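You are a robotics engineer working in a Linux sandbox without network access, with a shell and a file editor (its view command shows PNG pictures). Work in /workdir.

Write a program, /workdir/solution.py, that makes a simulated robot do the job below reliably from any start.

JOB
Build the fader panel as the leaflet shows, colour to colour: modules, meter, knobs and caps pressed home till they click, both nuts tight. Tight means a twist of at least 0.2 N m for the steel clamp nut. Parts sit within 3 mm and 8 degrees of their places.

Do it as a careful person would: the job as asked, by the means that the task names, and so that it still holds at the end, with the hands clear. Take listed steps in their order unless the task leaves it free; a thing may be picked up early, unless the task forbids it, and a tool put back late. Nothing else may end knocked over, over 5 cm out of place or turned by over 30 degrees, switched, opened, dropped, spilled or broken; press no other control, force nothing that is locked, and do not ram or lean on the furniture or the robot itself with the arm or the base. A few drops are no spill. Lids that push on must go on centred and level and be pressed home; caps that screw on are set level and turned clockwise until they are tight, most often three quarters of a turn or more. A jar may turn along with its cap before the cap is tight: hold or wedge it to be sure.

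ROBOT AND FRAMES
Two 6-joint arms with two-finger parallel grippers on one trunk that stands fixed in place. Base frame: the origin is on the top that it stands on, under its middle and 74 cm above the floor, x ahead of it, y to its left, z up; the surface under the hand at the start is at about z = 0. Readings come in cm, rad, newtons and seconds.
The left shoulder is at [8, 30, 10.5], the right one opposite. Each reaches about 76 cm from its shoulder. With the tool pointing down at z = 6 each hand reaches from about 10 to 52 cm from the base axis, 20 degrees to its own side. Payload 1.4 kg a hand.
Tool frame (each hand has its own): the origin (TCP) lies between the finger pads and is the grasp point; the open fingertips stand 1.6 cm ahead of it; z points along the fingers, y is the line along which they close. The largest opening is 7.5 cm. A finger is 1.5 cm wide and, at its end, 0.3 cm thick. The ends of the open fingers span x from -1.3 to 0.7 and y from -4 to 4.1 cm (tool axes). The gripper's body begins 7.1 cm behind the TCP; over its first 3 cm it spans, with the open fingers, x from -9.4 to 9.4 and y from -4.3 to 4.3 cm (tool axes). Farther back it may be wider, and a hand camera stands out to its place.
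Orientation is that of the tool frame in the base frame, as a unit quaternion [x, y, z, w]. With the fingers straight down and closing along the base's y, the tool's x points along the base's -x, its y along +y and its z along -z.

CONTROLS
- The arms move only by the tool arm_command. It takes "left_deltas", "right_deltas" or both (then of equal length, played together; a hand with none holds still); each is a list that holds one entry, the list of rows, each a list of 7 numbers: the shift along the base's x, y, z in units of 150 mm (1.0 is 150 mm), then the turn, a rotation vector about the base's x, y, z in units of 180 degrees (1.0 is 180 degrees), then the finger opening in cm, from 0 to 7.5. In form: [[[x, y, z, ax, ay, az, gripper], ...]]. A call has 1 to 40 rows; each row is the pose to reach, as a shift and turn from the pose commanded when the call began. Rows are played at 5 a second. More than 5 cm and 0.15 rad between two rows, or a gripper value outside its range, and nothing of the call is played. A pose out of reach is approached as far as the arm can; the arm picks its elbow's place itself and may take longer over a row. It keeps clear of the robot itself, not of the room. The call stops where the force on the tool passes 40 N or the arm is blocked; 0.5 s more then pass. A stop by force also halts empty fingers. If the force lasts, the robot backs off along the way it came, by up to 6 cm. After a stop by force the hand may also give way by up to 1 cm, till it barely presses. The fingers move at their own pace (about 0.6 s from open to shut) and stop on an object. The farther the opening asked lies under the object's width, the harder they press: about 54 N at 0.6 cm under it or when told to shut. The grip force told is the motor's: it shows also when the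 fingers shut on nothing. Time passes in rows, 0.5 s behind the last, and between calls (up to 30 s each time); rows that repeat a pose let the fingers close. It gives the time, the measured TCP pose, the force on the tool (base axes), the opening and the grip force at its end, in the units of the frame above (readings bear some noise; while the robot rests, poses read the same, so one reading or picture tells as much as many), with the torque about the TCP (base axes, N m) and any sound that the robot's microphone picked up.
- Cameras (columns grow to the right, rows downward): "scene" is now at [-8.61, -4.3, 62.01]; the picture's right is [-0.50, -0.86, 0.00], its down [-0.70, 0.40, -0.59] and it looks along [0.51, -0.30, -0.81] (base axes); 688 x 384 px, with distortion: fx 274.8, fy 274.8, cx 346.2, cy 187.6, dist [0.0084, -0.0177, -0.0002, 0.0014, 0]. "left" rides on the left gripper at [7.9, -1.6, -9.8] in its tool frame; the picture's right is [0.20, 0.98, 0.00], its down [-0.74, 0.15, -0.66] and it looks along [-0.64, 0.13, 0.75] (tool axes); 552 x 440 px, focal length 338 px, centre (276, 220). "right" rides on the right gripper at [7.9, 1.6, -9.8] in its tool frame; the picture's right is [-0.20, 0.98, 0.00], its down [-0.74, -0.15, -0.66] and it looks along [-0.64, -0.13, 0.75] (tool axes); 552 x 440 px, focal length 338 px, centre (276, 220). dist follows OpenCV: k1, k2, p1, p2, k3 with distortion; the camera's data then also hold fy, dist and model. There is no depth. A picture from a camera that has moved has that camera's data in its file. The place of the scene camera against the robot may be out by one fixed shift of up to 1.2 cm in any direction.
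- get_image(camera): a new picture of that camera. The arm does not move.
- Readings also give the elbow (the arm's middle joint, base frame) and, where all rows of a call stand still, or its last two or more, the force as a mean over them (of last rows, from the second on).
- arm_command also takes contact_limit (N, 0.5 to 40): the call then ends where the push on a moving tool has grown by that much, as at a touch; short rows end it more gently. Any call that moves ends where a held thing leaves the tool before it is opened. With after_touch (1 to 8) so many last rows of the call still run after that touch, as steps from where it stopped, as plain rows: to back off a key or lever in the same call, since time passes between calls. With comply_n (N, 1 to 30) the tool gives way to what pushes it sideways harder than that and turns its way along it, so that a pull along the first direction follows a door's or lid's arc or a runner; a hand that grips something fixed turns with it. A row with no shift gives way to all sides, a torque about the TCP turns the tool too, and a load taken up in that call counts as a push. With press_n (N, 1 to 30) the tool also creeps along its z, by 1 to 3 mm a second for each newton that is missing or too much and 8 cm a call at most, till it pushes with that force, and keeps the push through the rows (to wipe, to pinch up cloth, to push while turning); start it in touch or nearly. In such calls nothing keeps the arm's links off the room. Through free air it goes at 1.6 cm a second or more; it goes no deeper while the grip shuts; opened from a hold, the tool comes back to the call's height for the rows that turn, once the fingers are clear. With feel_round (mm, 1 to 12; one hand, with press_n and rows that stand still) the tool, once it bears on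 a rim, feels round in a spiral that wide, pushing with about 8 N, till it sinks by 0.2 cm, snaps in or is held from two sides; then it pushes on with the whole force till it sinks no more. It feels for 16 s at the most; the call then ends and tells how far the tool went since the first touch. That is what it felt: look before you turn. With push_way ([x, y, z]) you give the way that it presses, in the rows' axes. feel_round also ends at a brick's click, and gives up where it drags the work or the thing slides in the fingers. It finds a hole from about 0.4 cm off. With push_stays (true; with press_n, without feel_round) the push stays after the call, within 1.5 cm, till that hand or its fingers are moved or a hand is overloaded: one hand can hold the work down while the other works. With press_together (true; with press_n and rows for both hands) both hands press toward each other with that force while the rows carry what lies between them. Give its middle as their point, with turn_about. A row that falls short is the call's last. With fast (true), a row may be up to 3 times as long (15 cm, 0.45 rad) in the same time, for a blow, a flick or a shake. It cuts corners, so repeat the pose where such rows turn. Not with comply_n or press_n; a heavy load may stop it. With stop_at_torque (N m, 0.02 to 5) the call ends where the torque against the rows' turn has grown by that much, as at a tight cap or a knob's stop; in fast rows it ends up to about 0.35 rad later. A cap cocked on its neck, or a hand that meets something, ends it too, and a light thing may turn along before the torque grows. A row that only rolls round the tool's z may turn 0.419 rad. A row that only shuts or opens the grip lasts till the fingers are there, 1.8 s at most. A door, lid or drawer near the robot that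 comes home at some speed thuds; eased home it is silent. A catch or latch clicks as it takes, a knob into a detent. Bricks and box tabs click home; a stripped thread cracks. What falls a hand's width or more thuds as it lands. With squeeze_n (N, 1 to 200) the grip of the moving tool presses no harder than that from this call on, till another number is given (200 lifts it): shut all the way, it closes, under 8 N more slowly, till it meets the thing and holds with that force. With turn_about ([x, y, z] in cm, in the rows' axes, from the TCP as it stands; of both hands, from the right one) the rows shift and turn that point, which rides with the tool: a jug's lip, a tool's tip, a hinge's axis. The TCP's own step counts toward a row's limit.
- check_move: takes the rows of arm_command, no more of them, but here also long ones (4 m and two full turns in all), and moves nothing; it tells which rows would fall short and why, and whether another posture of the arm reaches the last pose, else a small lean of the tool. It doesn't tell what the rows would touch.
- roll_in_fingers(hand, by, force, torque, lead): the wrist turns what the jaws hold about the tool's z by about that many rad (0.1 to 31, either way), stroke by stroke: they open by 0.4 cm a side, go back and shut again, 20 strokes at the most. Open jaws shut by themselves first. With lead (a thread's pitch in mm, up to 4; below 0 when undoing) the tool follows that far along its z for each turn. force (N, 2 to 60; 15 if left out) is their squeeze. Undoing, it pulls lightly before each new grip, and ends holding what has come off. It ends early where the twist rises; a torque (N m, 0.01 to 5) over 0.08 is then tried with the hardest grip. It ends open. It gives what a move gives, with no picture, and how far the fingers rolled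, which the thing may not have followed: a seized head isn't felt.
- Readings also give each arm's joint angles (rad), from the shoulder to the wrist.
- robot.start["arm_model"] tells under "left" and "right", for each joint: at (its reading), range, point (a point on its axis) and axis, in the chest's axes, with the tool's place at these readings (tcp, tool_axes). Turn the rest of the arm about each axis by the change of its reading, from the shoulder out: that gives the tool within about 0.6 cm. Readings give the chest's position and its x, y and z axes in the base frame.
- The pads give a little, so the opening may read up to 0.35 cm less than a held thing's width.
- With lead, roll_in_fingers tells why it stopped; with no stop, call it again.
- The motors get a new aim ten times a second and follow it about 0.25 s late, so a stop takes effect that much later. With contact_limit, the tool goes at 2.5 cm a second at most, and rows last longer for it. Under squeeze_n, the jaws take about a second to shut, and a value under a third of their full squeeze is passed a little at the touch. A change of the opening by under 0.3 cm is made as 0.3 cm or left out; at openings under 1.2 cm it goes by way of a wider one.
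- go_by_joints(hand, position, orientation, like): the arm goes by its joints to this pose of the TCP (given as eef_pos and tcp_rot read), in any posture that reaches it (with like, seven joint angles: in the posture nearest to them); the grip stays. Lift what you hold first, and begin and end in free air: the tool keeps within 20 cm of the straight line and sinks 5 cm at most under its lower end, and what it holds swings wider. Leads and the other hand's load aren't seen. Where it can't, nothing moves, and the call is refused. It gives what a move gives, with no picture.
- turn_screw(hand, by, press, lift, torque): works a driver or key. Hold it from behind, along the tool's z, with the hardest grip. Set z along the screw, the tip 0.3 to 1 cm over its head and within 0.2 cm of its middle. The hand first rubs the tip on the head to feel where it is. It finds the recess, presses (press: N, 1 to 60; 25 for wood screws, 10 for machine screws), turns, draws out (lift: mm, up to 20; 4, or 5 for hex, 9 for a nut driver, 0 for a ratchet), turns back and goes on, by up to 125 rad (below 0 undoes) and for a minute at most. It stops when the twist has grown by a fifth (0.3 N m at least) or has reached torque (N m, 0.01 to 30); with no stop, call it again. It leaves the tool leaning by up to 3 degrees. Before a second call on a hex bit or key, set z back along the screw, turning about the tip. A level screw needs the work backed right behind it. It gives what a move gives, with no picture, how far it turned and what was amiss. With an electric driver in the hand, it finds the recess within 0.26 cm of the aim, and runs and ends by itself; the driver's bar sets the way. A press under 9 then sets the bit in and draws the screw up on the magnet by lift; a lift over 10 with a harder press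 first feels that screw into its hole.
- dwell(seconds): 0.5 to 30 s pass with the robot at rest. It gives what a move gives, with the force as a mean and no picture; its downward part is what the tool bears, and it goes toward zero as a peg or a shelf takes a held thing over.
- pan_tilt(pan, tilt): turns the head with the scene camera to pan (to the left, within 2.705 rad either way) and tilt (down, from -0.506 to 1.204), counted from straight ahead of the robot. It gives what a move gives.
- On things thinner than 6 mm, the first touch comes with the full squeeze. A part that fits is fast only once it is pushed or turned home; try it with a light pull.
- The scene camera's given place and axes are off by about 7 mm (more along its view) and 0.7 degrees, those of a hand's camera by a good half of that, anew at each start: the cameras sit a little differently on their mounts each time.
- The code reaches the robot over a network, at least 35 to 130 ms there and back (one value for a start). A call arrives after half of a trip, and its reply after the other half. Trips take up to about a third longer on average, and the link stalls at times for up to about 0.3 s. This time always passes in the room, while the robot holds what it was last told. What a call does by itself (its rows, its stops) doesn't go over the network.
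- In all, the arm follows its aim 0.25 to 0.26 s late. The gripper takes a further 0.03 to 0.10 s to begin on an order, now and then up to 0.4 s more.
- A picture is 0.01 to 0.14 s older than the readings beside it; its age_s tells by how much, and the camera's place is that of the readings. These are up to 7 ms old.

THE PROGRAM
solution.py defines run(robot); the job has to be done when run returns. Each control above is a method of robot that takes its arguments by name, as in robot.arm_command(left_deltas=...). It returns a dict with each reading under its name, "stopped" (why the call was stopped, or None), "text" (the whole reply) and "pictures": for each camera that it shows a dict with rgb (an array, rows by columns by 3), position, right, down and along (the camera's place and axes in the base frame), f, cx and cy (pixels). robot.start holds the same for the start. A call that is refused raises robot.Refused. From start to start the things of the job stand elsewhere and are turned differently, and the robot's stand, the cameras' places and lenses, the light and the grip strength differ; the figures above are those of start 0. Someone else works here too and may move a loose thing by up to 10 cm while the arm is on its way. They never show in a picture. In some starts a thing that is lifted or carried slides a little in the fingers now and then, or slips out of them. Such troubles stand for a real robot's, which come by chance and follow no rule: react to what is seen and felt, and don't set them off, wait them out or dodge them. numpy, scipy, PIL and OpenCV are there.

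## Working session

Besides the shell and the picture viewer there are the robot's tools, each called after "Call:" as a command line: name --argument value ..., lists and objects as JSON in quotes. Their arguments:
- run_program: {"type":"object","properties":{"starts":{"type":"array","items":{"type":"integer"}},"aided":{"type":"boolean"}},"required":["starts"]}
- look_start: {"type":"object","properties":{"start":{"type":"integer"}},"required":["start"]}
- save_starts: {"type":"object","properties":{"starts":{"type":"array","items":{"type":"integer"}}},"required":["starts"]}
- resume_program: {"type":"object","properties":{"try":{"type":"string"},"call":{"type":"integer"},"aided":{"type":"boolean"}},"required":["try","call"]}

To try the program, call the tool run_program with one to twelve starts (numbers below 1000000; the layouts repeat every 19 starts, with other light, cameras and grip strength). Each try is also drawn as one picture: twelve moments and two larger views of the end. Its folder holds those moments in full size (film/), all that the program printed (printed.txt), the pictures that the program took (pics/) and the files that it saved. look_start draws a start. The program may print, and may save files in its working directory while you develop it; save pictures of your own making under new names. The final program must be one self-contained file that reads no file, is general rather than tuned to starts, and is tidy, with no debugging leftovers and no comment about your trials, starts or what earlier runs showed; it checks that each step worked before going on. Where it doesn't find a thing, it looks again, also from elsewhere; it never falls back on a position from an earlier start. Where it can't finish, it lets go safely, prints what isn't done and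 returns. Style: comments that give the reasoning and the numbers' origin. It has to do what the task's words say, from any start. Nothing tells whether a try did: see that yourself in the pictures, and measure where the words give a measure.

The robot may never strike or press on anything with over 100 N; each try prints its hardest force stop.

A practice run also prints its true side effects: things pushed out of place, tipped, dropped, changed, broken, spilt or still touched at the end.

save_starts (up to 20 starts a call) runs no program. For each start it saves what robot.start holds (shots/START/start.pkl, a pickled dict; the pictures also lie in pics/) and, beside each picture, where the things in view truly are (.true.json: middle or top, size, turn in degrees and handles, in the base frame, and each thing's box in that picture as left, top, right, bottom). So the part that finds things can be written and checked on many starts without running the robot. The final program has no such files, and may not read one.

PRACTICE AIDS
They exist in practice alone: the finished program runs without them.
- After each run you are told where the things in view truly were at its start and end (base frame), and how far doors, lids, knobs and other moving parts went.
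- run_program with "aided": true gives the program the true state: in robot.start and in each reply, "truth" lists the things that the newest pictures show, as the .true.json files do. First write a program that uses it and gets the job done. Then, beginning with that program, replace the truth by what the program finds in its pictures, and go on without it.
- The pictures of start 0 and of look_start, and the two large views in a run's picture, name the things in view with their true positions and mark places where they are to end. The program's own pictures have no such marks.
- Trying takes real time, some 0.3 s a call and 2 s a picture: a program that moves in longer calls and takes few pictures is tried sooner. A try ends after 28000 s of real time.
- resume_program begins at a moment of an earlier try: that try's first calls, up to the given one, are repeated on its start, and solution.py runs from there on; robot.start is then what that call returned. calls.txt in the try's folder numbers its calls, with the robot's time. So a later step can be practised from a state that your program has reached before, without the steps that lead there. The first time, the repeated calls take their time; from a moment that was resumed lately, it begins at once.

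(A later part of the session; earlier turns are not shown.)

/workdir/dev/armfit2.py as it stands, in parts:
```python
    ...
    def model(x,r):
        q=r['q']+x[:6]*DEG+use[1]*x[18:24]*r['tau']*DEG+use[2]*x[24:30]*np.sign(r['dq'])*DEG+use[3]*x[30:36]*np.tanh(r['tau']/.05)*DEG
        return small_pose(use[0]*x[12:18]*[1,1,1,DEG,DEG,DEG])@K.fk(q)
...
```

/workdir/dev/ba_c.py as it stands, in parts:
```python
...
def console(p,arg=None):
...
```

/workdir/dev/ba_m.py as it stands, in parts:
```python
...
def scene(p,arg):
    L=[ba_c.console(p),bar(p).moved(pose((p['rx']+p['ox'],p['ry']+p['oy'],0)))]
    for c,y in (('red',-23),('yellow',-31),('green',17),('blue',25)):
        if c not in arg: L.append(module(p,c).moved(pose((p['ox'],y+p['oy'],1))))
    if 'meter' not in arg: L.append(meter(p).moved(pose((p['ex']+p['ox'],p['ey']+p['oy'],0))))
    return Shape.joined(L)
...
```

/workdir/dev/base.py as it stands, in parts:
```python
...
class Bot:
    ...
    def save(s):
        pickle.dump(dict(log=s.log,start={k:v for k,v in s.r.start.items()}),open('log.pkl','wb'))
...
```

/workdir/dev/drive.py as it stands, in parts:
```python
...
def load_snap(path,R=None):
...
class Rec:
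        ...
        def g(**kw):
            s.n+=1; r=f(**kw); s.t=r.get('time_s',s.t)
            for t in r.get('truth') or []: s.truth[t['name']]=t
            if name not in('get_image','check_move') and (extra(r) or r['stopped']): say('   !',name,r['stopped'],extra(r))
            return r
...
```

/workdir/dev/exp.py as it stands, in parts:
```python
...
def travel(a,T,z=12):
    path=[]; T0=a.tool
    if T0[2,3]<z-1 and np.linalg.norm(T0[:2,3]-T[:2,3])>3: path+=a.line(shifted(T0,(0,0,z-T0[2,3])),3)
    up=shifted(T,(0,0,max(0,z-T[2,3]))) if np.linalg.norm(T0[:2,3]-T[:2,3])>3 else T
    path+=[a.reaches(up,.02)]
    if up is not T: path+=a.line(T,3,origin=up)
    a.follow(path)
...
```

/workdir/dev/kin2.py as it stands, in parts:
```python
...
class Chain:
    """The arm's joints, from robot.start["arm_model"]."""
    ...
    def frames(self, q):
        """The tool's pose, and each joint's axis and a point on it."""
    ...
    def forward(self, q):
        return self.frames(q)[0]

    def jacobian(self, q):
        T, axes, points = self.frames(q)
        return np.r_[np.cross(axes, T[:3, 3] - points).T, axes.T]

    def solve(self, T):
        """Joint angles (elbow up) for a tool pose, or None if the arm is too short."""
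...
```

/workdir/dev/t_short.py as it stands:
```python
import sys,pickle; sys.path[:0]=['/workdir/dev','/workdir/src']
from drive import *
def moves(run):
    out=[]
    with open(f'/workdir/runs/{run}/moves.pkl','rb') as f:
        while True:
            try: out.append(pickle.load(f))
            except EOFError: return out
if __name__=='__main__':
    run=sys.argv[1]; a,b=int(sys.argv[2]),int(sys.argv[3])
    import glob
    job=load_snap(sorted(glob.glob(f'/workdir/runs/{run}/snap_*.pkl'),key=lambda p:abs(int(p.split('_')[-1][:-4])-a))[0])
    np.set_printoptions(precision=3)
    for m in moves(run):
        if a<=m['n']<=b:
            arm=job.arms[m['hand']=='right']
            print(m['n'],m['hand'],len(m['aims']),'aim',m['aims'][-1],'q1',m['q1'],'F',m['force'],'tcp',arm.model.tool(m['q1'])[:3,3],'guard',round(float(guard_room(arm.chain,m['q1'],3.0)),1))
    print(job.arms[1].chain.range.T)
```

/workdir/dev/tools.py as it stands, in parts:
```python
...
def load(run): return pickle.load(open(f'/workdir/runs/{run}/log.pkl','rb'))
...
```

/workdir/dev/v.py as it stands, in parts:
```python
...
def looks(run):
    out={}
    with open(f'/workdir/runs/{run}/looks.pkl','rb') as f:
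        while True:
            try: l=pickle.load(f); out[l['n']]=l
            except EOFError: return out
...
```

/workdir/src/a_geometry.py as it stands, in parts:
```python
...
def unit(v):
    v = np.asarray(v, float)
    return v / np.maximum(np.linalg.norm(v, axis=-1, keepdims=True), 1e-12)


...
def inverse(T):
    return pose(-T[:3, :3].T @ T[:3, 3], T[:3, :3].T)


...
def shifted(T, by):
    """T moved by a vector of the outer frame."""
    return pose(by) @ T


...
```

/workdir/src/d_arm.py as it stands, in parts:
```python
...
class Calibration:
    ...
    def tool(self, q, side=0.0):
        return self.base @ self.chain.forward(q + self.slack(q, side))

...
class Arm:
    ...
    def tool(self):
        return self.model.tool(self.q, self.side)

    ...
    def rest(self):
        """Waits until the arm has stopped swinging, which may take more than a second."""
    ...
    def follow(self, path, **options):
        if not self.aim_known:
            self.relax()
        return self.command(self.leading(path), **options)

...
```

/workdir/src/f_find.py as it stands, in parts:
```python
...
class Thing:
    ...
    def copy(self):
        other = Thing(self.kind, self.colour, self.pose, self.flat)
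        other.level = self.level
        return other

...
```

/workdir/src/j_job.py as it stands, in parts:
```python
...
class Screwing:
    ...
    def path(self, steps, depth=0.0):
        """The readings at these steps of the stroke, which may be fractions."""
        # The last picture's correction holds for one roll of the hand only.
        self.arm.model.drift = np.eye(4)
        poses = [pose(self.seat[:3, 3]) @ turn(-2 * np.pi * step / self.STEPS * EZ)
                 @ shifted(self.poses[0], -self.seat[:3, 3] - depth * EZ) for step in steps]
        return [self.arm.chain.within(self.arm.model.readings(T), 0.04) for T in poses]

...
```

```bash
cd /workdir; cat > dev/t_short5.py <<'EOF'
import sys,pickle,glob; sys.path[:0]=['/workdir/dev','/workdir/src']
from t_short import *
np.set_printoptions(precision=2)
for run,snap,ns in (('037_start32',818,(818,820,822,824,827,830,1198,1201,1202,1203)),('037_start26',1222,(1222,1224,1226,1228,1230,1232,1234))):
    job=load_snap(f'/workdir/runs/{run}/snap_{snap}.pkl'); arm=job.arms[1]
    M=moves(run)
    for m in M:
        if m['n'] in ns:
            J=arm.chain.jacobian(m['q1']); J[:3]/=100
            tau=arm.STIFFNESS*(m['aims'][-1]-m['q1']); t0=tau.copy(); t0[3]=0.06
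            print(run,m['n'],'read',m['force'],'with J4',-np.linalg.solve(J.T,tau)[:3],'without',-np.linalg.solve(J.T,t0)[:3])
    print([(m['n'],round(m['q1'][3],2),round(m['q1'][2],2)) for m in M if m['hand']=='right' and m['q1'][3]>1.39])
EOF
python3 dev/t_short5.py | cut -c1-900
```

```text
037_start32 818 read [-4.6 -4.5 -3. ] with J4 [-94.09 -81.19 -53.58] without [-79.26 -68.87 -42.63]
037_start32 820 read [-2.8 -2.2 -2.1] with J4 [-40.58 -35.36 -24.69] without [-23.85 -21.42 -12.66]
037_start32 822 read [-3.8 -3.9 -2.6] with J4 [-75.81 -65.7  -43.64] without [-59.   -51.73 -30.97]
037_start32 824 read [-3.97 -4.96 -1.65] with J4 [-24.41 -29.53 -13.64] without [-25.14 -30.43 -14.38]
037_start32 827 read [4.4  5.73 1.88] with J4 [13.52 17.17  4.55] without [12.79 16.31  3.86]
037_start32 830 read [ 1.4  1.9 -0.1] with J4 [-22.1  -24.46 -12.24] without [-22.24 -24.63 -12.38]
037_start32 1198 read [-6.3   3.69 -2.79] with J4 [-22.14  14.85 -10.34] without [-19.47  13.08  -7.58]
037_start32 1201 read [-5.4  3.6 -1.8] with J4 [-40.93  25.99 -17.43] without [-39.75  25.2  -16.17]
037_start32 1202 read [-3.9  2.9 -1.7] with J4 [-16.36  11.69  -7.25] without [-14.75  10.63  -5.62]
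037_start32 1203 read [ 5.85 -2.84  1.03] with J4 [ 40.76 -18.3   13.13] without [ 39.89 -17.89  12.23]
[(66, 1.43, 1.72), (76, 1.44, 1.83), (82, 1.46, 1.93), (88, 1.44, 1.6), (95, 1.48, 1.52), (98, 1.43, 1.76), (169, 1.46, 0.48), (172, 1.45, 0.53), (181, 1.46, 0.53), (493, 1.44, 1.1), (898, 1.43, 0.7), (902, 1.41, 0.64), (904, 1.43, 0.61), (906, 1.43, 0.61), (1201, 1.4, 0.81)]
037_start26 1222 read [-5.1  2.  -1.3] with J4 [-69.04  38.06 -29.9 ] without [-62.16  33.78 -25.09]
037_start26 1224 read [-4.8  3.8 -0.9] with J4 [-74.46  41.65 -32.51] without [-68.08  37.66 -28.09]
037_start26 1226 read [-0.2  0.4  0.4] with J4 [-42.31  23.   -17.28] without [-35.27  18.64 -12.34]
037_start26 1228 read [ 2.2 -0.5 -0.5] with J4 [-41.58  23.22 -18.7 ] without [-35.09  19.18 -14.31]
037_start26 1230 read [-7.4  3.5 -2.6] with J4 [-52.48  29.58 -23.23] without [-44.9   24.84 -18.01]
037_start26 1232 read [-0.3  0.4  0.5] with J4 [-78.28  42.99 -33.36] without [-72.47  39.36 -29.22]
037_start26 1234 read [ 5.06 -3.52  0.54] with J4 [11.21 -7.65 -0.11] without [11.06 -7.41 -0.4 ]
[(56, 1.42, 1.73), (75, 1.43, 1.85), (78, 1.48, 1.52), (81, 1.47, 1.92), (93, 1.46, 1.79), (97, 1.44, 1.72), (162, 1.49, 0.5), (173, 1.48, 0.51), (1402, 1.44, 2.24)]
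```

```bash
cd /workdir; ls runs/037_start32 | grep snap | sort -t_ -k2 -n | head -3; cat > dev/x_j4.py <<'EOF'
from j_job import *
def experiment(job):
    arm=job.arms[1]; R=job.robot
    np.set_printoptions(precision=3)
    job.travel(arm,np.array([0.729,0.9,0.5,1.3,1.468,1.93]),3.2)
    def go(q,pic=False):
        arm.follow([np.array(q)]); arm.rest()
        say('go',np.array(q),'->',arm.q,arm.reply['right_wrist_force'],arm.reply['right_wrist_torque'],arm.tool[:3,3])
        if pic: R.get_image(camera='scene'); R.get_image(camera='right')
    go([0.729,0.9,0.5,1.49,1.468,1.93],True)
    go([0.729,1.0,0.45,1.49,1.468,1.93])
    go([0.729,1.05,0.43,1.49,1.468,1.93],True)
    go([0.729,0.95,0.5,1.3,1.468,1.5])
    go([0.729,0.95,0.5,1.49,1.468,1.5])
    go([0.729,0.95,0.5,1.3,1.468,0.5])
    go([0.729,0.95,0.5,1.49,1.468,0.5])
    job.travel(arm,np.array([-0.52,0.8,0.76,1.3,1.44,-1.86]),3.2)
    go([-0.52,0.86,0.76,1.47,1.44,-1.86],True)
    job.travel(arm,np.array([-0.457,0.95,0.5,1.3,1.27,-0.927]),3.2)
    go([-0.457,1.0,0.5,1.47,1.27,-0.927],True)
EOF
n=$(ls runs/037_start32 | grep snap | sort -t_ -k2 -n | head -1 | tr -dc 0-9); echo "037_start32 $n x_j4" > dev/resume.txt; cat dev/resume.txt
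```

```text
snap_101.pkl
snap_135.pkl
snap_169.pkl
037_start32 101 x_j4
```

Call:
resume_program --try "037_start32" --call 101

```text
start 32: the program ran to its end; ended at 262 s after 51 calls; force stops 0; side effects: none; picture: runs/038_start32/film.png
truly, at the start (base frame, cm): module clamp bar middle [46.5, -13.5, 2.3], turned -90.0 degrees; red channel module middle [29.5, -36.5, 3.1], turned -90.0 degrees; red gain knob middle [16.7, -57.3, 0.9], turned -19.0 degrees; red fader cap middle [9.4, 15.9, 0.7], turned 71.0 degrees; red square keycap middle [47.8, 13.4, 1.6], turned 8.0 degrees; yellow channel module middle [29.5, -44.5, 3.1], turned -90.0 degrees; yellow gain knob middle [41.1, 17.3, 1.9], turned -171.0 degrees; yellow fader cap middle [38.2, -58.3, 0.7], turned -74.0 degrees; yellow square keycap middle [51.5, -48.1, 1.0], turned 3.0 degrees; blue channel module middle [29.5, 11.5, 3.1], turned -90.0 degrees; blue fader cap middle [47.5, -45.6, 1.7], turned -92.0 degrees; blue square keycap middle [34.7, 25.0, 1.0], turned 163.0 degrees; green channel module middle [29.5, 3.5, 3.1], turned -90.0 degrees; green gain knob middle [43.5, 8.6, 1.9], turned -21.0 degrees; green fader cap middle [47.0, -52.6, 1.7], turned -94.0 degrees; green square keycap middle [8.8, 9.0, 0.6], turned 58.0 degrees
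truly, at the end (base frame, cm): module clamp bar middle [46.5, -13.5, 2.3], turned -90.0 degrees; red channel module middle [29.5, -36.5, 3.1], turned -90.0 degrees; red gain knob middle [16.7, -57.3, 0.9], turned -19.0 degrees; red fader cap middle [9.4, 15.9, 0.7], turned 71.0 degrees; red square keycap middle [47.8, 13.4, 1.6], turned 8.0 degrees; yellow channel module middle [29.5, -44.5, 3.1], turned -90.0 degrees; yellow gain knob middle [41.1, 17.3, 1.9], turned -171.0 degrees; yellow fader cap middle [38.2, -58.3, 0.7], turned -74.0 degrees; yellow square keycap middle [51.5, -48.1, 1.0], turned 3.0 degrees; blue channel module middle [29.5, 11.5, 3.1], turned -90.0 degrees; blue gain knob middle [14.2, -45.3, 0.9], turned 71.0 degrees; blue fader cap middle [47.5, -45.6, 1.7], turned -92.0 degrees; blue square keycap middle [34.7, 25.0, 1.0], turned 163.0 degrees; green channel module middle [29.5, 3.5, 3.1], turned -90.0 degrees; green gain knob middle [43.5, 8.6, 1.9], turned -21.0 degrees; green fader cap middle [47.0, -52.6, 1.7], turned -94.0 degrees
UNDONE ['red module', 'yellow module', 'blue module', 'green module', 'meter', 'clamp bar', 'nut', 'nut', 'red knob', 'yellow knob', 'blue knob', 'green knob', 'red fader cap', 'yellow fader cap', 'blue fader cap', 'green fader cap', 'red keycap', 'yellow keycap', 'blue keycap', 'green keycap', 'tightening the nuts']
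```

```bash
cd /workdir; cat runs/038_start32/dev.txt | cut -c1-250; ls runs/038_start32/pics | tail
```

```text
106 206s go [0.729 0.9   0.5   1.49  1.468 1.93 ] -> [0.728 0.901 0.503 1.384 1.464 1.934] [-0.7, -0.4, -2.7] [0.19, -0.32, -0.01] [44.362  8.939 13.821]
112 211s go [0.729 1.    0.45  1.49  1.468 1.93 ] -> [0.724 0.998 0.424 1.337 1.471 1.925] [-4.8, -3.2, -3.4] [0.45, -0.44, 0.01] [46.259 10.255 11.632]
115 214s     rest [  0.  -2.  -7. -27.   0.   2.]
116 215s go [0.729 1.05  0.43  1.49  1.468 1.93 ] -> [0.731 1.089 0.391 1.306 1.464 1.939] [-8.1, -6.3, -3.9] [0.53, -0.65, 0.04] [47.037 11.096  7.874]
121 218s     rest [  0.  -3.  15. -17.   0. -17.]
123 221s go [0.729 0.95  0.5   1.3   1.468 1.5  ] -> [0.73  0.96  0.504 1.309 1.461 1.496] [3.1, 2.2, 0.7] [-0.03, 0.0, -0.03] [44.161  9.232 10.835]
125 223s     rest [  0.  -2. -17.   0.   7.   5.]
126 224s go [0.729 0.95  0.5   1.49  1.468 1.5  ] -> [0.73  0.937 0.45  1.363 1.471 1.506] [-3.5, -3.9, -3.6] [0.37, -0.39, 0.06] [43.861  8.807 13.362]
129 228s     rest [  0.   7. -24.  14.   0. -30.]
131 230s go [0.729 0.95  0.5   1.3   1.468 0.5  ] -> [0.728 0.958 0.478 1.304 1.47  0.497] [-4.4, -3.3, -0.7] [0.03, -0.01, -0.01] [43.325  5.747 10.613]
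133 232s go [0.729 0.95  0.5   1.49  1.468 0.5  ] -> [0.728 0.953 0.518 1.386 1.463 0.499] [1.0, 0.8, -0.9] [0.22, -0.3, 0.04] [41.379  4.119  9.525]
138 245s go [-0.52  0.86  0.76  1.47  1.44 -1.86] -> [-0.52   0.862  0.77   1.389  1.44  -1.859] [-5.6, 2.5, -2.4] [-0.13, -0.32, -0.03] [ 49.006 -57.115   7.488]
146 254s go [-0.457  1.     0.5    1.47   1.27  -0.927] -> [-0.456  0.993  0.506  1.297  1.272 -0.923] [-1.7, 0.2, -1.2] [-0.28, -0.55, -0.01] [ 54.942 -52.245   8.175]
152 262s UNDONE ['red module', 'yellow module', 'blue module', 'green module', 'meter', 'clamp bar', 'nut', 'nut', 'red knob', 'yellow knob', 'blue knob', 'green knob', 'red fader cap', 'yellow fader cap', 'blue fader cap', 'green fader cap', 'red ke
144_right.json
144_right.png
167_scene.json
167_scene.png
168_right.json
168_right.png
175_scene.json
175_scene.png
176_right.json
176_right.png
```

```bash
cd /workdir; ls runs/038_start32/pics | grep scene.png; python3 - <<'EOF'
import cv2,glob,numpy as np
fs=sorted(glob.glob('/workdir/runs/038_start32/pics/*scene.png'))[-4:]
ims=[cv2.imread(f) for f in fs]
cv2.imwrite('/workdir/view/a.png',np.vstack([np.hstack(ims[:2]),np.hstack(ims[2:])]))
EOF
python3 dev/t_short.py 037_start32 168 182;python3 dev/t_short.py 037_start32 897 907; python3 dev/t_short.py 037_start26 161 174
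```

```text
133_scene.png
143_scene.png
167_scene.png
175_scene.png
169 right 15 aim [1.052 0.934 0.534 1.454 1.742 0.96 ] q1 [1.047 0.956 0.475 1.457 1.733 0.951] F [1.32 1.21 0.79] tcp [31.42  11.63   9.674] guard 18.1
172 right 17 aim [1.047 0.934 0.564 1.435 1.726 0.95 ] q1 [1.047 0.935 0.527 1.447 1.733 0.951] F [-2.5 -4.8 -1.5] tcp [31.146 11.141  9.368] guard 18.3
174 right 4 aim [1.054 0.85  0.802 1.262 1.724 0.95 ] q1 [1.051 0.88  0.785 1.274 1.73  0.951] F [3.28 5.62 1.27] tcp [30.757 10.861  5.526] guard 18.9
177 right 1 aim [1.051 0.872 0.762 1.274 1.744 0.95 ] q1 [1.047 0.878 0.764 1.274 1.733 0.951] F [-1.8 -2.9 -1.8] tcp [31.181 11.131  6.155] guard 19.5
178 right 1 aim [1.047 0.87  0.798 1.274 1.746 0.95 ] q1 [1.047 0.88  0.787 1.276 1.735 0.951] F [2.5 3.9 1.2] tcp [30.955 10.65   5.474] guard 19.0
179 right 1 aim [1.047 0.872 0.768 1.276 1.737 0.95 ] q1 [1.047 0.878 0.778 1.276 1.735 0.951] F [-1.3 -2.9 -1.7] tcp [31.048 10.821  5.794] guard 19.2
180 right 1 aim [1.047 0.872 0.768 1.276 1.737 0.95 ] q1 [1.049 0.88  0.775 1.278 1.737 0.951] F [-1.47 -2.45 -0.33] tcp [30.997 10.856  5.775] guard 19.1
181 right 4 aim [1.049 0.958 0.523 1.467 1.739 0.95 ] q1 [1.047 0.948 0.531 1.457 1.735 0.949] F [-2.67 -5.12 -2.96] tcp [31.027 10.838  8.659] guard 18.2
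[[-2.583 -1.536  0.035 -1.536  0.035 -2.059]
 [ 3.019  2.059  3.054  1.536  3.107  2.059]]
898 right 16 aim [1.463 0.905 0.698 1.426 1.316 1.659] q1 [1.457 0.885 0.7   1.428 1.312 1.651] F [-0.29 -4.39 -1.24] tcp [ 4.979 17.836  9.161] guard 14.5
902 right 27 aim [1.53  0.866 0.764 1.289 1.592 0.208] q1 [1.464 0.878 0.642 1.41  1.574 0.143] F [ 0.8 -0.4  0.3] tcp [11.639 13.631  9.066] guard 7.1
904 right 17 aim [1.53  0.866 0.764 1.289 1.592 0.208] q1 [1.463 0.883 0.607 1.431 1.574 0.143] F [ 0.5 -5.1 -1.5] tcp [11.685 13.704  9.674] guard 7.1
906 right 22 aim [1.53  0.866 0.764 1.289 1.592 0.208] q1 [1.463 0.883 0.606 1.433 1.574 0.143] F [-0.7 -4.8 -1.8] tcp [11.682 13.673  9.699] guard 7.1
[[-2.583 -1.536  0.035 -1.536  0.035 -2.059]
 [ 3.019  2.059  3.054  1.536  3.107  2.059]]
162 right 15 aim [1.049 0.948 0.5   1.486 1.758 0.961] q1 [1.044 0.932 0.501 1.487 1.744 0.953] F [-2.63 -5.18 -1.9 ] tcp [30.552 11.221  9.908] guard 17.8
166 right 4 aim [1.053 0.853 0.783 1.286 1.727 0.963] q1 [1.049 0.887 0.764 1.302 1.74  0.956] F [3.7  6.02 1.06] tcp [30.249 11.171  5.496] guard 19.0
169 right 1 aim [1.05  0.88  0.745 1.303 1.74  0.955] q1 [1.047 0.887 0.763 1.3   1.74  0.956] F [-1.4 -1.3 -2.4] tcp [30.368 11.185  5.524] guard 19.1
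170 right 1 aim [1.048 0.88  0.743 1.301 1.74  0.955] q1 [1.047 0.887 0.754 1.3   1.74  0.956] F [-2.2 -2.6 -1.7] tcp [30.457 11.348  5.752] guard 19.3
171 right 1 aim [1.048 0.88  0.775 1.301 1.74  0.955] q1 [1.047 0.887 0.757 1.302 1.74  0.956] F [1.6 3.3 0.9] tcp [30.403 11.252  5.675] guard 19.2
172 right 1 aim [1.048 0.88  0.775 1.301 1.74  0.955] q1 [1.047 0.887 0.757 1.304 1.742 0.956] F [0.5  1.12 0.63] tcp [30.408 11.194  5.673] guard 19.1
173 right 4 aim [1.039 0.969 0.505 1.491 1.742 0.944] q1 [1.042 0.962 0.506 1.484 1.74  0.953] F [-1.92 -2.6  -1.88] tcp [30.588 11.174  8.401] guard 17.9
[[-2.583 -1.536  0.035 -1.536  0.035 -2.059]
 [ 3.019  2.059  3.054  1.536  3.107  2.059]]
```

View /workdir/view/a.png

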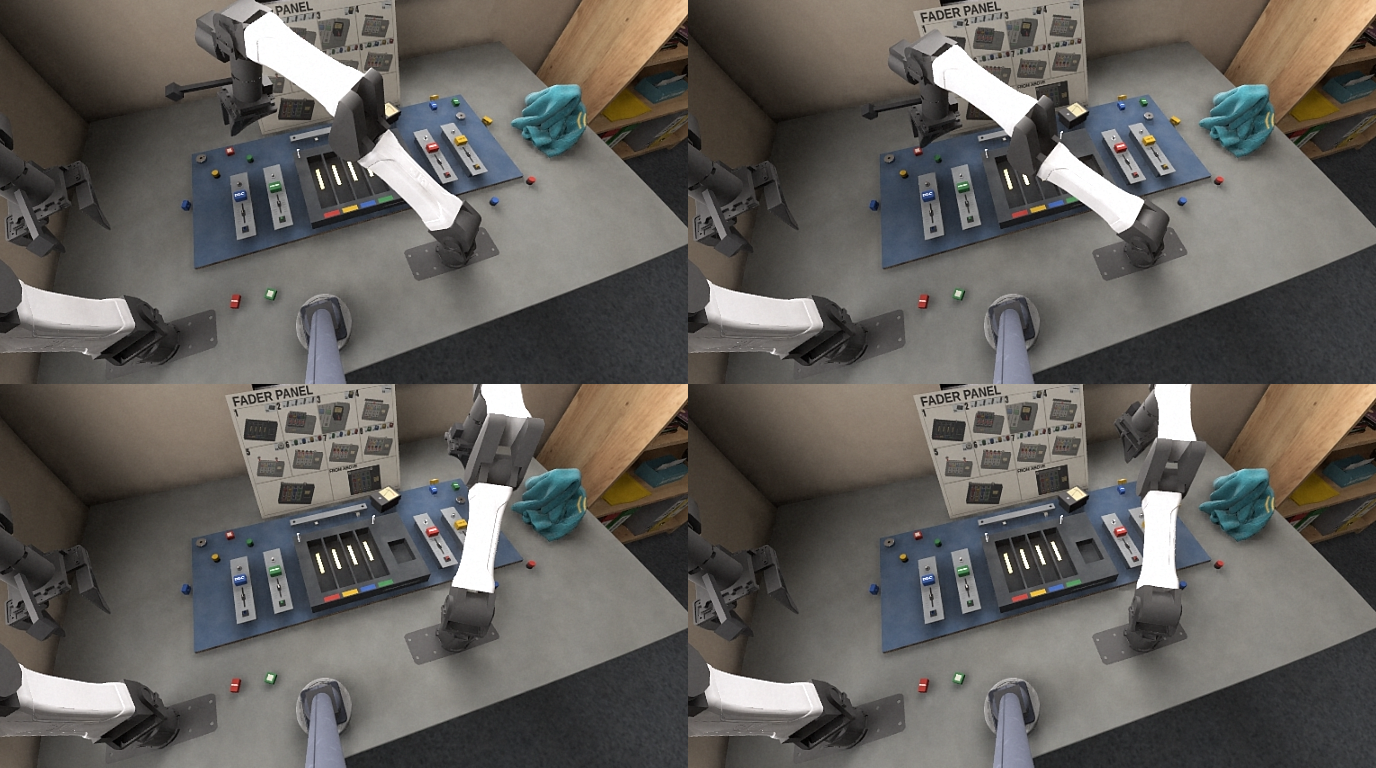

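```bash
cd /workdir; cat > dev/x_j4.py <<'EOF'
from j_job import *
def experiment(job):
    arm=job.arms[1]; R=job.robot
    np.set_printoptions(precision=3)
    job.travel(arm,np.array([0.729,0.9,0.5,1.25,1.468,0.5]),3.2)
    def go(q,pic=False):
        q=np.array(q); low=q.copy(); low[3]=1.2
        arm.follow([low]); arm.follow([q]); arm.rest()
        say('go',np.array(q),'->',arm.q,arm.reply['right_wrist_force'],arm.reply['right_wrist_torque'],arm.tool[:3,3],'wrist',arm.chain.frames(arm.q)[2][3])
    for j1 in (1.1,0.9,0.73,0.4,0.0,-0.4,-0.8):
        go([j1,0.85,0.55,1.49,1.468,0.5])
    for j2,j3 in ((0.7,0.8),(0.5,1.1),(0.3,1.4),(0.6,0.6),(0.3,0.9)):
        go([0.73,j2,j3,1.49,1.468,0.5])
    for j5 in (1.75,1.25):
        go([0.73,0.85,0.55,1.49,j5,0.5])
    go([0.73,0.85,0.55,1.49,1.468,0.5])
    for p,t in ((0.0,0.3),(-0.6,0.3),(0.0,0.0)):
        R.pan_tilt(pan=p,tilt=t); R.get_image(camera='scene')
EOF
```

```text
(no output)
```

Call:
resume_program --try "037_start32" --call 101

```text
start 32: the program ran to its end; ended at 320 s after 101 calls; force stops 0; side effects: none; picture: runs/039_start32/film.png
truly, at the start (base frame, cm): module clamp bar middle [46.5, -13.5, 2.3], turned -90.0 degrees; red channel module middle [29.5, -36.5, 3.1], turned -90.0 degrees; red gain knob middle [16.7, -57.3, 0.9], turned -19.0 degrees; red fader cap middle [9.4, 15.9, 0.7], turned 71.0 degrees; red square keycap middle [47.8, 13.4, 1.6], turned 8.0 degrees; yellow channel module middle [29.5, -44.5, 3.1], turned -90.0 degrees; yellow gain knob middle [41.1, 17.3, 1.9], turned -171.0 degrees; yellow fader cap middle [38.2, -58.3, 0.7], turned -74.0 degrees; yellow square keycap middle [51.5, -48.1, 1.0], turned 3.0 degrees; blue channel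 module middle [29.5, 11.5, 3.1], turned -90.0 degrees; blue fader cap middle [47.5, -45.6, 1.7], turned -92.0 degrees; blue square keycap middle [34.7, 25.0, 1.0], turned 163.0 degrees; green channel module middle [29.5, 3.5, 3.1], turned -90.0 degrees; green gain knob middle [43.5, 8.6, 1.9], turned -21.0 degrees; green fader cap middle [47.0, -52.6, 1.7], turned -94.0 degrees; green square keycap middle [8.8, 9.0, 0.6], turned 58.0 degrees
truly, at the end (base frame, cm): red channel module middle [29.5, -36.5, 3.1], turned -90.0 degrees; red gain knob middle [16.7, -57.3, 0.9], turned -19.0 degrees; yellow channel module middle [29.5, -44.5, 3.1], turned -90.0 degrees; blue gain knob middle [14.2, -45.3, 0.9], turned 71.0 degrees; blue fader cap middle [47.5, -45.6, 1.7], turned -92.0 degrees; blue square keycap middle [34.7, 25.0, 1.0], turned 163.0 degrees; green fader cap middle [47.0, -52.6, 1.7], turned -94.0 degrees; steel clamp nut middle [41.1, -51.0, 1.7], turned 169.0 degrees; teal t-shirt middle [31.9, -73.4, 3.6], its own corners (two of the hem, then the upper outer ends) [[39.5, -73.7, 0.1], [31.2, -76.3, 0.2], [29.1, -64.5, 1.0], [37.4, -80.0, 0.1]], the middle of its top edge [23.6, -67.6, 0.2], 17% lying open; blue parts board middle [34.5, -16.5, 0.9], turned -90.0 degrees
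UNDONE ['red module', 'yellow module', 'blue module', 'green module', 'meter', 'clamp bar', 'nut', 'nut', 'red knob', 'yellow knob', 'blue knob', 'green knob', 'red fader cap', 'yellow fader cap', 'blue fader cap', 'green fader cap', 'red keycap', 'yellow keycap', 'blue keycap', 'green keycap', 'tightening the nuts']
```

```bash
cd /workdir; grep ' go ' runs/039_start32/dev.txt | cut -c1-250; python3 - <<'EOF'
import cv2,glob,numpy as np
fs=sorted(glob.glob('/workdir/runs/039_start32/pics/*scene.png'))[-3:]
ims=[cv2.imread(f) for f in fs]; ims.append(ims[0]*0)
cv2.imwrite('/workdir/view/a.png',np.vstack([np.hstack(ims[:2]),np.hstack(ims[2:])]))
EOF
```

```text
110 209s go [1.1   0.85  0.55  1.49  1.468 0.5  ] -> [1.098 0.843 0.503 1.461 1.47  0.501] [-1.7, -2.1, -1.3] [0.18, -0.06, -0.04] [25.453 12.223 14.602] wrist [26.17   9.398 39.372]
116 216s go [0.9   0.85  0.55  1.49  1.468 0.5  ] -> [0.904 0.878 0.517 1.431 1.471 0.503] [3.0, 2.8, 0.4] [0.25, -0.19, 0.02] [34.145  8.393 12.945] wrist [34.087  5.66  37.553]
121 222s go [0.73  0.85  0.55  1.49  1.468 0.5  ] -> [0.738 0.864 0.536 1.407 1.463 0.503] [1.3, 0.5, -0.3] [0.3, -0.33, 0.07] [40.437  3.79  13.169] wrist [39.457  0.404 37.721]
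128 230s go [0.4   0.85  0.55  1.49  1.468 0.5  ] -> [0.407 0.846 0.532 1.361 1.466 0.504] [0.3, 0.4, 0.2] [0.15, -0.5, 0.04] [51.021 -8.249 14.478] wrist [ 47.03  -12.33   38.586]
133 236s go [0.    0.85  0.55  1.49  1.468 0.5  ] -> [0.002 0.857 0.538 1.326 1.466 0.499] [-3.2, -0.4, -4.6] [0.01, -0.75, 0.04] [ 57.32  -27.058  13.943] wrist [ 51.046 -29.923  37.976]
140 244s go [-0.4    0.85   0.55   1.49   1.468  0.5  ] -> [-0.394  0.838  0.522  1.326  1.47   0.503] [-3.2, 1.4, -3.4] [-0.23, -0.57, -0.05] [ 55.184 -46.503  15.33 ] wrist [ 46.945 -47.031  39.154]
146 251s go [-0.8    0.85   0.55   1.49   1.468  0.5  ] -> [-0.805  0.831  0.543  1.368  1.468  0.499] [-1.0, 2.2, -1.2] [-0.33, -0.26, 0.0] [ 44.431 -62.947  14.877] wrist [ 36.755 -61.988  38.972]
152 261s go [0.73  0.7   0.8   1.49  1.468 0.5  ] -> [0.733 0.689 0.784 1.447 1.471 0.508] [-4.3, -2.9, -3.0] [0.21, -0.13, 0.0] [36.565  0.189 14.623] wrist [37.662 -1.516 39.242]
158 267s go [0.73  0.5   1.1   1.49  1.468 0.5  ] -> [0.73  0.501 1.107 1.473 1.463 0.497] [0.2, -0.4, -1.4] [0.06, -0.08, 0.0] [31.423 -4.608 14.565] wrist [35.365 -3.743 38.741]
164 274s go [0.73  0.3   1.4   1.49  1.468 0.5  ] -> [0.733 0.304 1.381 1.485 1.459 0.497] [-0.4, 0.0, -2.0] [0.08, -0.08, -0.03] [26.513 -8.925 15.21 ] wrist [31.971 -6.64  38.86 ]
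169 280s go [0.73  0.6   0.6   1.49  1.468 0.5  ] -> [0.733 0.599 0.628 1.445 1.468 0.504] [3.8, 3.0, 2.4] [0.11, -0.21, 0.05] [37.553  0.938 22.203] wrist [34.204 -4.629 46.213]
175 287s go [0.73  0.3   0.9   1.49  1.468 0.5  ] -> [0.731 0.291 0.911 1.475 1.466 0.501] [-3.3, -1.9, -4.8] [0.08, -0.06, -0.01] [31.626 -4.167 26.253] wrist [28.547 -9.804 50.222]
181 294s go [0.73 0.85 0.55 1.49 1.75 0.5 ] -> [0.742 0.878 0.482 1.403 1.749 0.506] [-3.4, -4.1, -4.3] [0.33, -0.33, 0.02] [44.199  1.093 13.586] wrist [39.2    0.413 38.355]
187 301s go [0.73 0.85 0.55 1.49 1.25 0.5 ] -> [0.731 0.846 0.559 1.391 1.241 0.497] [-4.5, -2.9, -2.9] [0.28, -0.33, 0.01] [38.114  5.925 14.672] wrist [39.474 -0.006 37.964]
193 307s go [0.73  0.85  0.55  1.49  1.468 0.5  ] -> [0.726 0.859 0.569 1.408 1.459 0.501] [0.2, 1.3, -2.5] [0.25, -0.28, 0.01] [40.224  3.264 12.555] wrist [39.959  0.124 37.169]
```

View /workdir/view/a.png

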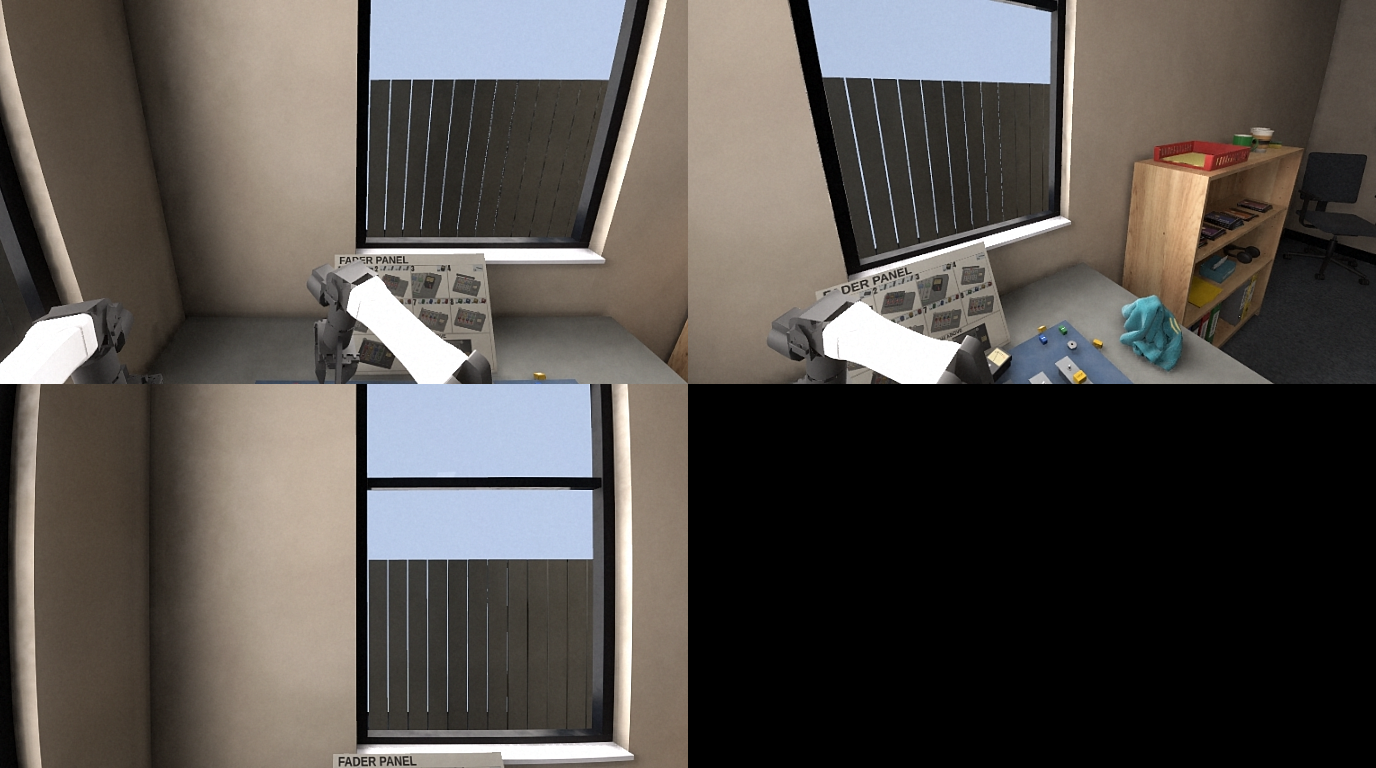

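```bash
cd /workdir; cat > dev/t_short6.py <<'EOF'
import sys,pickle,glob,re; sys.path[:0]=['/workdir/dev','/workdir/src']
from t_short import *
np.set_printoptions(precision=3)
job=load_snap('/workdir/runs/037_start32/snap_818.pkl'); arm=job.arms[1]
print(job.bench.console[:3,3],[a.model.value[6:12] for a in job.arms])
def true(arm,q,off=0): return arm.chain.solve(shifted(arm.model.tool(q),off))
for run in ('038_start32','039_start32'):
    for l in open(f'/workdir/runs/{run}/dev.txt'):
        if ' go ' in l:
            a,q=[np.array(x.split(),float) for x in re.findall(r'\[([^\]]*)\]',l)[:2]]
            off=np.r_[[30.03,-13.5]-job.bench.console[:2,3],0]
            print(q,round(a[3]-q[3],3),'true J3 J4',true(arm,q)[2:4],true(arm,q,off)[2:4])
job=load_snap('/workdir/runs/037_start26/snap_1222.pkl'); arm=job.arms[1]
off=np.r_[[30.03,-13.5]-job.bench.console[:2,3],0]
for m in moves('037_start26'):
    if 1222<=m['n']<=1232: print(m['q1'],true(arm,m['q1'])[2:4],true(arm,m['q1'],off)[2:4])
EOF
python3 dev/t_short6.py
```

```text
[ 30.005 -14.273   0.   ] [array([-0.343, -1.07 , -0.355,  0.005, -0.021, -0.   ]), array([ 2.03 , -1.359, -0.921, -0.003, -0.012,  0.006])]
[0.728 0.901 0.503 1.384 1.464 1.934] 0.106 true J3 J4 [0.391 1.524] [nan nan]
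[0.724 0.998 0.424 1.337 1.471 1.925] 0.153 true J3 J4 [nan nan] [nan nan]
[0.731 1.089 0.391 1.306 1.464 1.939] 0.184 true J3 J4 [nan nan] [nan nan]
[0.73  0.96  0.504 1.309 1.461 1.496] -0.009 true J3 J4 [0.36  1.465] [nan nan]
[0.73  0.937 0.45  1.363 1.471 1.506] 0.127 true J3 J4 [nan nan] [nan nan]
[0.728 0.958 0.478 1.304 1.47  0.497] -0.004 true J3 J4 [0.301 1.474] [nan nan]
[0.728 0.953 0.518 1.386 1.463 0.499] 0.104 true J3 J4 [0.386 1.532] [nan nan]
[-0.52   0.862  0.77   1.389  1.44  -1.859] 0.081 true J3 J4 [nan nan] [0.394 1.645]
[-0.456  0.993  0.506  1.297  1.272 -0.923] 0.173 true J3 J4 [nan nan] [nan nan]
[1.098 0.843 0.503 1.461 1.47  0.501] 0.029 true J3 J4 [0.63  1.484] [0.492 1.547]
[0.904 0.878 0.517 1.431 1.471 0.503] 0.059 true J3 J4 [0.541 1.501] [0.343 1.596]
[0.738 0.864 0.536 1.407 1.463 0.503] 0.083 true J3 J4 [0.458 1.526] [nan nan]
[0.407 0.846 0.532 1.361 1.466 0.504] 0.129 true J3 J4 [nan nan] [nan nan]
[0.002 0.857 0.538 1.326 1.466 0.499] 0.164 true J3 J4 [nan nan] [nan nan]
[-0.394  0.838  0.522  1.326  1.47   0.503] 0.164 true J3 J4 [nan nan] [nan nan]
[-0.805  0.831  0.543  1.368  1.468  0.499] 0.122 true J3 J4 [nan nan] [nan nan]
[0.733 0.689 0.784 1.447 1.471 0.508] 0.043 true J3 J4 [0.751 1.54 ] [0.682 1.569]
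[0.73  0.501 1.107 1.473 1.463 0.497] 0.017 true J3 J4 [1.087 1.557] [1.047 1.569]
[0.733 0.304 1.381 1.485 1.459 0.497] 0.005 true J3 J4 [1.369 1.562] [1.341 1.568]
[0.733 0.599 0.628 1.445 1.468 0.504] 0.045 true J3 J4 [0.62  1.529] [0.535 1.564]
[0.731 0.291 0.911 1.475 1.466 0.501] 0.015 true J3 J4 [0.924 1.548] [0.889 1.556]
[0.742 0.878 0.482 1.403 1.749 0.506] 0.087 true J3 J4 [0.433 1.495] [nan nan]
[0.731 0.846 0.559 1.391 1.241 0.497] 0.099 true J3 J4 [0.46  1.531] [nan nan]
[0.726 0.859 0.569 1.408 1.459 0.501] 0.082 true J3 J4 [0.489 1.527] [nan nan]
[-0.456  1.033  0.529  1.328  1.262 -0.927] [nan nan] [nan nan]
[-0.457  1.037  0.536  1.333  1.262 -0.927] [nan nan] [nan nan]
[-0.457  1.031  0.51   1.332  1.262 -0.927] [nan nan] [nan nan]
[-0.459  1.047  0.52   1.337  1.26  -0.927] [nan nan] [nan nan]
[-0.459  1.04   0.522  1.321  1.26  -0.923] [nan nan] [nan nan]
[-0.457  1.025  0.531  1.342  1.262 -0.929] [nan nan] [nan nan]
```

```bash
cd /workdir
cat > dev/t_short7.py <<'EOF'
import sys,pickle,glob,re; sys.path[:0]=['/workdir/dev','/workdir/src']
from t_short import *
from v import looks
np.set_printoptions(precision=2)
rows=[];cal=[]
for d in sorted(glob.glob('/workdir/runs/0[23][479]_*')):
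    snaps=sorted(glob.glob(d+'/snap_*.pkl'),key=lambda p:int(p.split('_')[-1][:-4]))
    if not snaps or not os.path.exists(d+'/looks.pkl'): continue
    try: job=load_snap(snaps[-1])
    except Exception as e: continue
    c=job.bench.console[:2,3]; truth=np.array([30.03 if c[0]>27.5 else 25.03, min((-23.5,-13.5,-8.5,-3.5,6.5),key=lambda y:abs(y-c[1]))])
    for arm in job.arms:
        arm.model.drift=np.eye(4); v=arm.model.value
        cal.append(np.r_[arm.hand=='right',v[:6],v[6:8]-(c-truth),v[8],c-truth])
    for n,l in looks(d.split('/')[-1]).items():
        if l['anchored'] and n>100 and np.abs(l['force']).max()<9:
            arm=job.arms[l['hand']=='right']; T=l['camera']@inverse(l['mount']); g=gap(arm.model.tool(l['q']),T)
            out=unit((T[:3,3]-arm.chain.foot)*(1,1,0))
            rows.append(np.r_[l['q'][2],l['q'][3],g[:3]@out,g[2],np.linalg.norm(g[:3]),np.linalg.norm(g[3:])/DEG,cal[-2+(l['hand']=='right')][7:9]@out[:2]])
r=np.array(rows); cal=np.array(cal); np.save('/tmp/cal.npy',cal)
for a,b in ((0,.5),(.5,.6),(.6,.7),(.7,.8),(.8,1),(1,1.5),(1.5,3)):
    for name,s in (('in',r[:,6]<-.5),('mid',abs(r[:,6])<=.5),('out',r[:,6]>.5)):
        k=(r[:,0]>=a)&(r[:,0]<b)&s
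        if k.any(): print(a,b,name,k.sum(),'radial',r[k,2].mean().round(2),'z',r[k,3].mean().round(2),'p50,95',np.percentile(r[k,4],(50,95)),'deg',np.percentile(r[k,5],(50,95)))
for h in (0,1):
    k=cal[:,0]==h; A=cal[k,1:7]; y=cal[k,7:10]; w=np.linalg.lstsq(A,y,rcond=None)[0]; print(k.sum(),w.T,'sd',y.std(0),'res',(y-A@w).std(0))
print('console error sd',cal[:,10:].std(0))
EOF
python3 dev/t_short7.py
```

```text
0 0.5 in 1 radial -0.14 z -0.08 p50,95 [0.19 0.19] deg [0.3 0.3]
0 0.5 mid 12 radial 0.0 z -0.01 p50,95 [0.09 0.18] deg [0.16 0.23]
0.5 0.6 in 2 radial -0.04 z -0.05 p50,95 [0.15 0.19] deg [0.17 0.2 ]
0.5 0.6 mid 49 radial 0.01 z -0.0 p50,95 [0.11 0.27] deg [0.15 0.38]
0.5 0.6 out 8 radial 0.02 z 0.11 p50,95 [0.19 0.23] deg [0.19 0.27]
0.6 0.7 in 7 radial -0.02 z -0.02 p50,95 [0.09 0.14] deg [0.15 0.28]
0.6 0.7 mid 66 radial 0.01 z 0.0 p50,95 [0.1 0.2] deg [0.15 0.35]
0.6 0.7 out 14 radial -0.01 z 0.01 p50,95 [0.15 0.22] deg [0.19 0.39]
0.7 0.8 in 10 radial -0.04 z -0.03 p50,95 [0.11 0.2 ] deg [0.17 0.44]
0.7 0.8 mid 94 radial 0.01 z 0.03 p50,95 [0.11 0.22] deg [0.18 0.42]
0.7 0.8 out 12 radial -0.01 z 0.03 p50,95 [0.18 0.25] deg [0.25 0.45]
0.8 1 in 45 radial -0.01 z -0.01 p50,95 [0.12 0.21] deg [0.18 0.33]
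0.8 1 mid 221 radial 0.01 z 0.03 p50,95 [0.14 0.23] deg [0.23 0.39]
0.8 1 out 19 radial -0.01 z 0.05 p50,95 [0.18 0.28] deg [0.21 0.39]
1 1.5 in 277 radial 0.01 z 0.0 p50,95 [0.1  0.19] deg [0.18 0.44]
1 1.5 mid 540 radial -0.0 z 0.0 p50,95 [0.1 0.2] deg [0.18 0.4 ]
1 1.5 out 534 radial -0.01 z -0.0 p50,95 [0.11 0.21] deg [0.19 0.41]
1.5 3 in 516 radial -0.0 z -0.01 p50,95 [0.08 0.15] deg [0.17 0.33]
1.5 3 mid 852 radial -0.0 z 0.01 p50,95 [0.09 0.16] deg [0.17 0.38]
1.5 3 out 1084 radial 0.0 z -0.0 p50,95 [0.09 0.19] deg [0.19 0.43]
25 [[ 35.51  14.79  24.49  25.64  -4.14   0.95]
 [ 24.49   5.82   7.34   2.2   -9.74   4.85]
 [ -8.87 -13.98  -1.43 -12.05  -3.51  -4.08]] sd [0.64 0.43 0.29] res [0.13 0.08 0.31]
25 [[ 21.07  15.56  35.96  22.68  -3.02   0.2 ]
 [-40.89   5.59  -5.58  -2.68  15.06  -3.86]
 [-27.96 -21.02 -27.66  -2.69  -1.25  -1.88]] sd [1.06 0.38 0.19] res [0.13 0.07 0.21]
console error sd [0.72 0.74]
```

```bash
cd /workdir; cat > dev/t_short6.py <<'EOF'
import sys,pickle,glob,re; sys.path[:0]=['/workdir/dev','/workdir/src']
from t_short import *
np.set_printoptions(precision=3)
job=load_snap('/workdir/runs/037_start32/snap_818.pkl'); arm=job.arms[1]
def true(arm,q,k=1):
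    v=arm.model.value; c=v[6:9]-np.r_[job.bench.console[:2,3]-[30.03,-13.5],0]
    return arm.chain.solve(shifted(arm.chain.forward(q),c*k))
print(arm.model.value[:12])
for run in ('038_start32','039_start32'):
    for l in open(f'/workdir/runs/{run}/dev.txt'):
        if ' go ' in l:
            a,q=[np.array(x.split(),float) for x in re.findall(r'\[([^\]]*)\]',l)[:2]]
            print(q,round(a[3]-q[3],3),'inner J3 J4',true(arm,q)[2:4],true(arm,q,.8)[2:4])
job=load_snap('/workdir/runs/037_start26/snap_1222.pkl'); arm=job.arms[1]
for m in moves('037_start26'):
    if 1222<=m['n']<=1232: print(m['q1'],true(arm,m['q1'])[2:4],true(arm,m['q1'],.8)[2:4])
for h in (0,1):
    a=job.arms[h]; 
import pickle
s=pickle.load(open('/workdir/shots/0/start.pkl','rb'))
for h in ('left','right'):
    ch=Chain(s,h); print(ch.at, ch.jacobian(ch.at)[:3])
EOF
python3 dev/t_short6.py
```

```text
[ 0.001 -0.003 -0.003  0.095  0.006  0.097  2.03  -1.359 -0.921 -0.003 -0.012  0.006]
[0.728 0.901 0.503 1.384 1.464 1.934] 0.106 inner J3 J4 [nan nan] [nan nan]
[0.724 0.998 0.424 1.337 1.471 1.925] 0.153 inner J3 J4 [nan nan] [nan nan]
[0.731 1.089 0.391 1.306 1.464 1.939] 0.184 inner J3 J4 [nan nan] [nan nan]
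[0.73  0.96  0.504 1.309 1.461 1.496] -0.009 inner J3 J4 [nan nan] [nan nan]
[0.73  0.937 0.45  1.363 1.471 1.506] 0.127 inner J3 J4 [nan nan] [nan nan]
[0.728 0.958 0.478 1.304 1.47  0.497] -0.004 inner J3 J4 [nan nan] [nan nan]
[0.728 0.953 0.518 1.386 1.463 0.499] 0.104 inner J3 J4 [nan nan] [nan nan]
[-0.52   0.862  0.77   1.389  1.44  -1.859] 0.081 inner J3 J4 [0.461 1.512] [0.55  1.473]
[-0.456  0.993  0.506  1.297  1.272 -0.923] 0.173 inner J3 J4 [nan nan] [nan nan]
[1.098 0.843 0.503 1.461 1.47  0.501] 0.029 inner J3 J4 [0.53  1.432] [0.527 1.436]
[0.904 0.878 0.517 1.431 1.471 0.503] 0.059 inner J3 J4 [0.422 1.46 ] [0.447 1.451]
[0.738 0.864 0.536 1.407 1.463 0.503] 0.083 inner J3 J4 [0.301 1.504] [0.387 1.465]
[0.407 0.846 0.532 1.361 1.466 0.504] 0.129 inner J3 J4 [nan nan] [nan nan]
[0.002 0.857 0.538 1.326 1.466 0.499] 0.164 inner J3 J4 [nan nan] [nan nan]
[-0.394  0.838  0.522  1.326  1.47   0.503] 0.164 inner J3 J4 [nan nan] [nan nan]
[-0.805  0.831  0.543  1.368  1.468  0.499] 0.122 inner J3 J4 [nan nan] [nan nan]
[0.733 0.689 0.784 1.447 1.471 0.508] 0.043 inner J3 J4 [0.711 1.46 ] [0.728 1.456]
[0.73  0.501 1.107 1.473 1.463 0.497] 0.017 inner J3 J4 [1.065 1.468] [1.075 1.469]
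[0.733 0.304 1.381 1.485 1.459 0.497] 0.005 inner J3 J4 [1.356 1.47 ] [1.361 1.472]
[0.733 0.599 0.628 1.445 1.468 0.504] 0.045 inner J3 J4 [0.577 1.446] [0.59  1.445]
[0.731 0.291 0.911 1.475 1.466 0.501] 0.015 inner J3 J4 [0.911 1.449] [0.912 1.454]
[0.742 0.878 0.482 1.403 1.749 0.506] 0.087 inner J3 J4 [nan nan] [0.308 1.465]
[0.731 0.846 0.559 1.391 1.241 0.497] 0.099 inner J3 J4 [0.332 1.492] [0.408 1.456]
[0.726 0.859 0.569 1.408 1.459 0.501] 0.082 inner J3 J4 [0.378 1.483] [0.435 1.458]
[-0.456  1.033  0.529  1.328  1.262 -0.927] [nan nan] [nan nan]
[-0.457  1.037  0.536  1.333  1.262 -0.927] [nan nan] [nan nan]
[-0.457  1.031  0.51   1.332  1.262 -0.927] [nan nan] [nan nan]
[-0.459  1.047  0.52   1.337  1.26  -0.927] [nan nan] [nan nan]
[-0.459  1.04   0.522  1.321  1.26  -0.923] [nan nan] [nan nan]
[-0.457  1.025  0.531  1.342  1.262 -0.929] [nan nan] [nan nan]
[0.01  0.439 1.354 1.36  1.56  0.014] [[ -0.57    0.38  -23.519 -23.979   0.159   0.019]
 [-33.77   -0.004   0.228   0.233  16.625  -4.401]
 [ -0.    -31.774 -20.553   4.668  -0.243   0.047]]
[-0.746  0.091  1.744  1.314  1.582 -0.735] [[ 20.07    1.248 -18.053 -17.598 -11.25    0.047]
 [ 17.08   -1.154  16.696  16.275 -12.203   4.405]
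 [ -0.    -24.164 -21.758   3.456   3.138  -0.013]]
```

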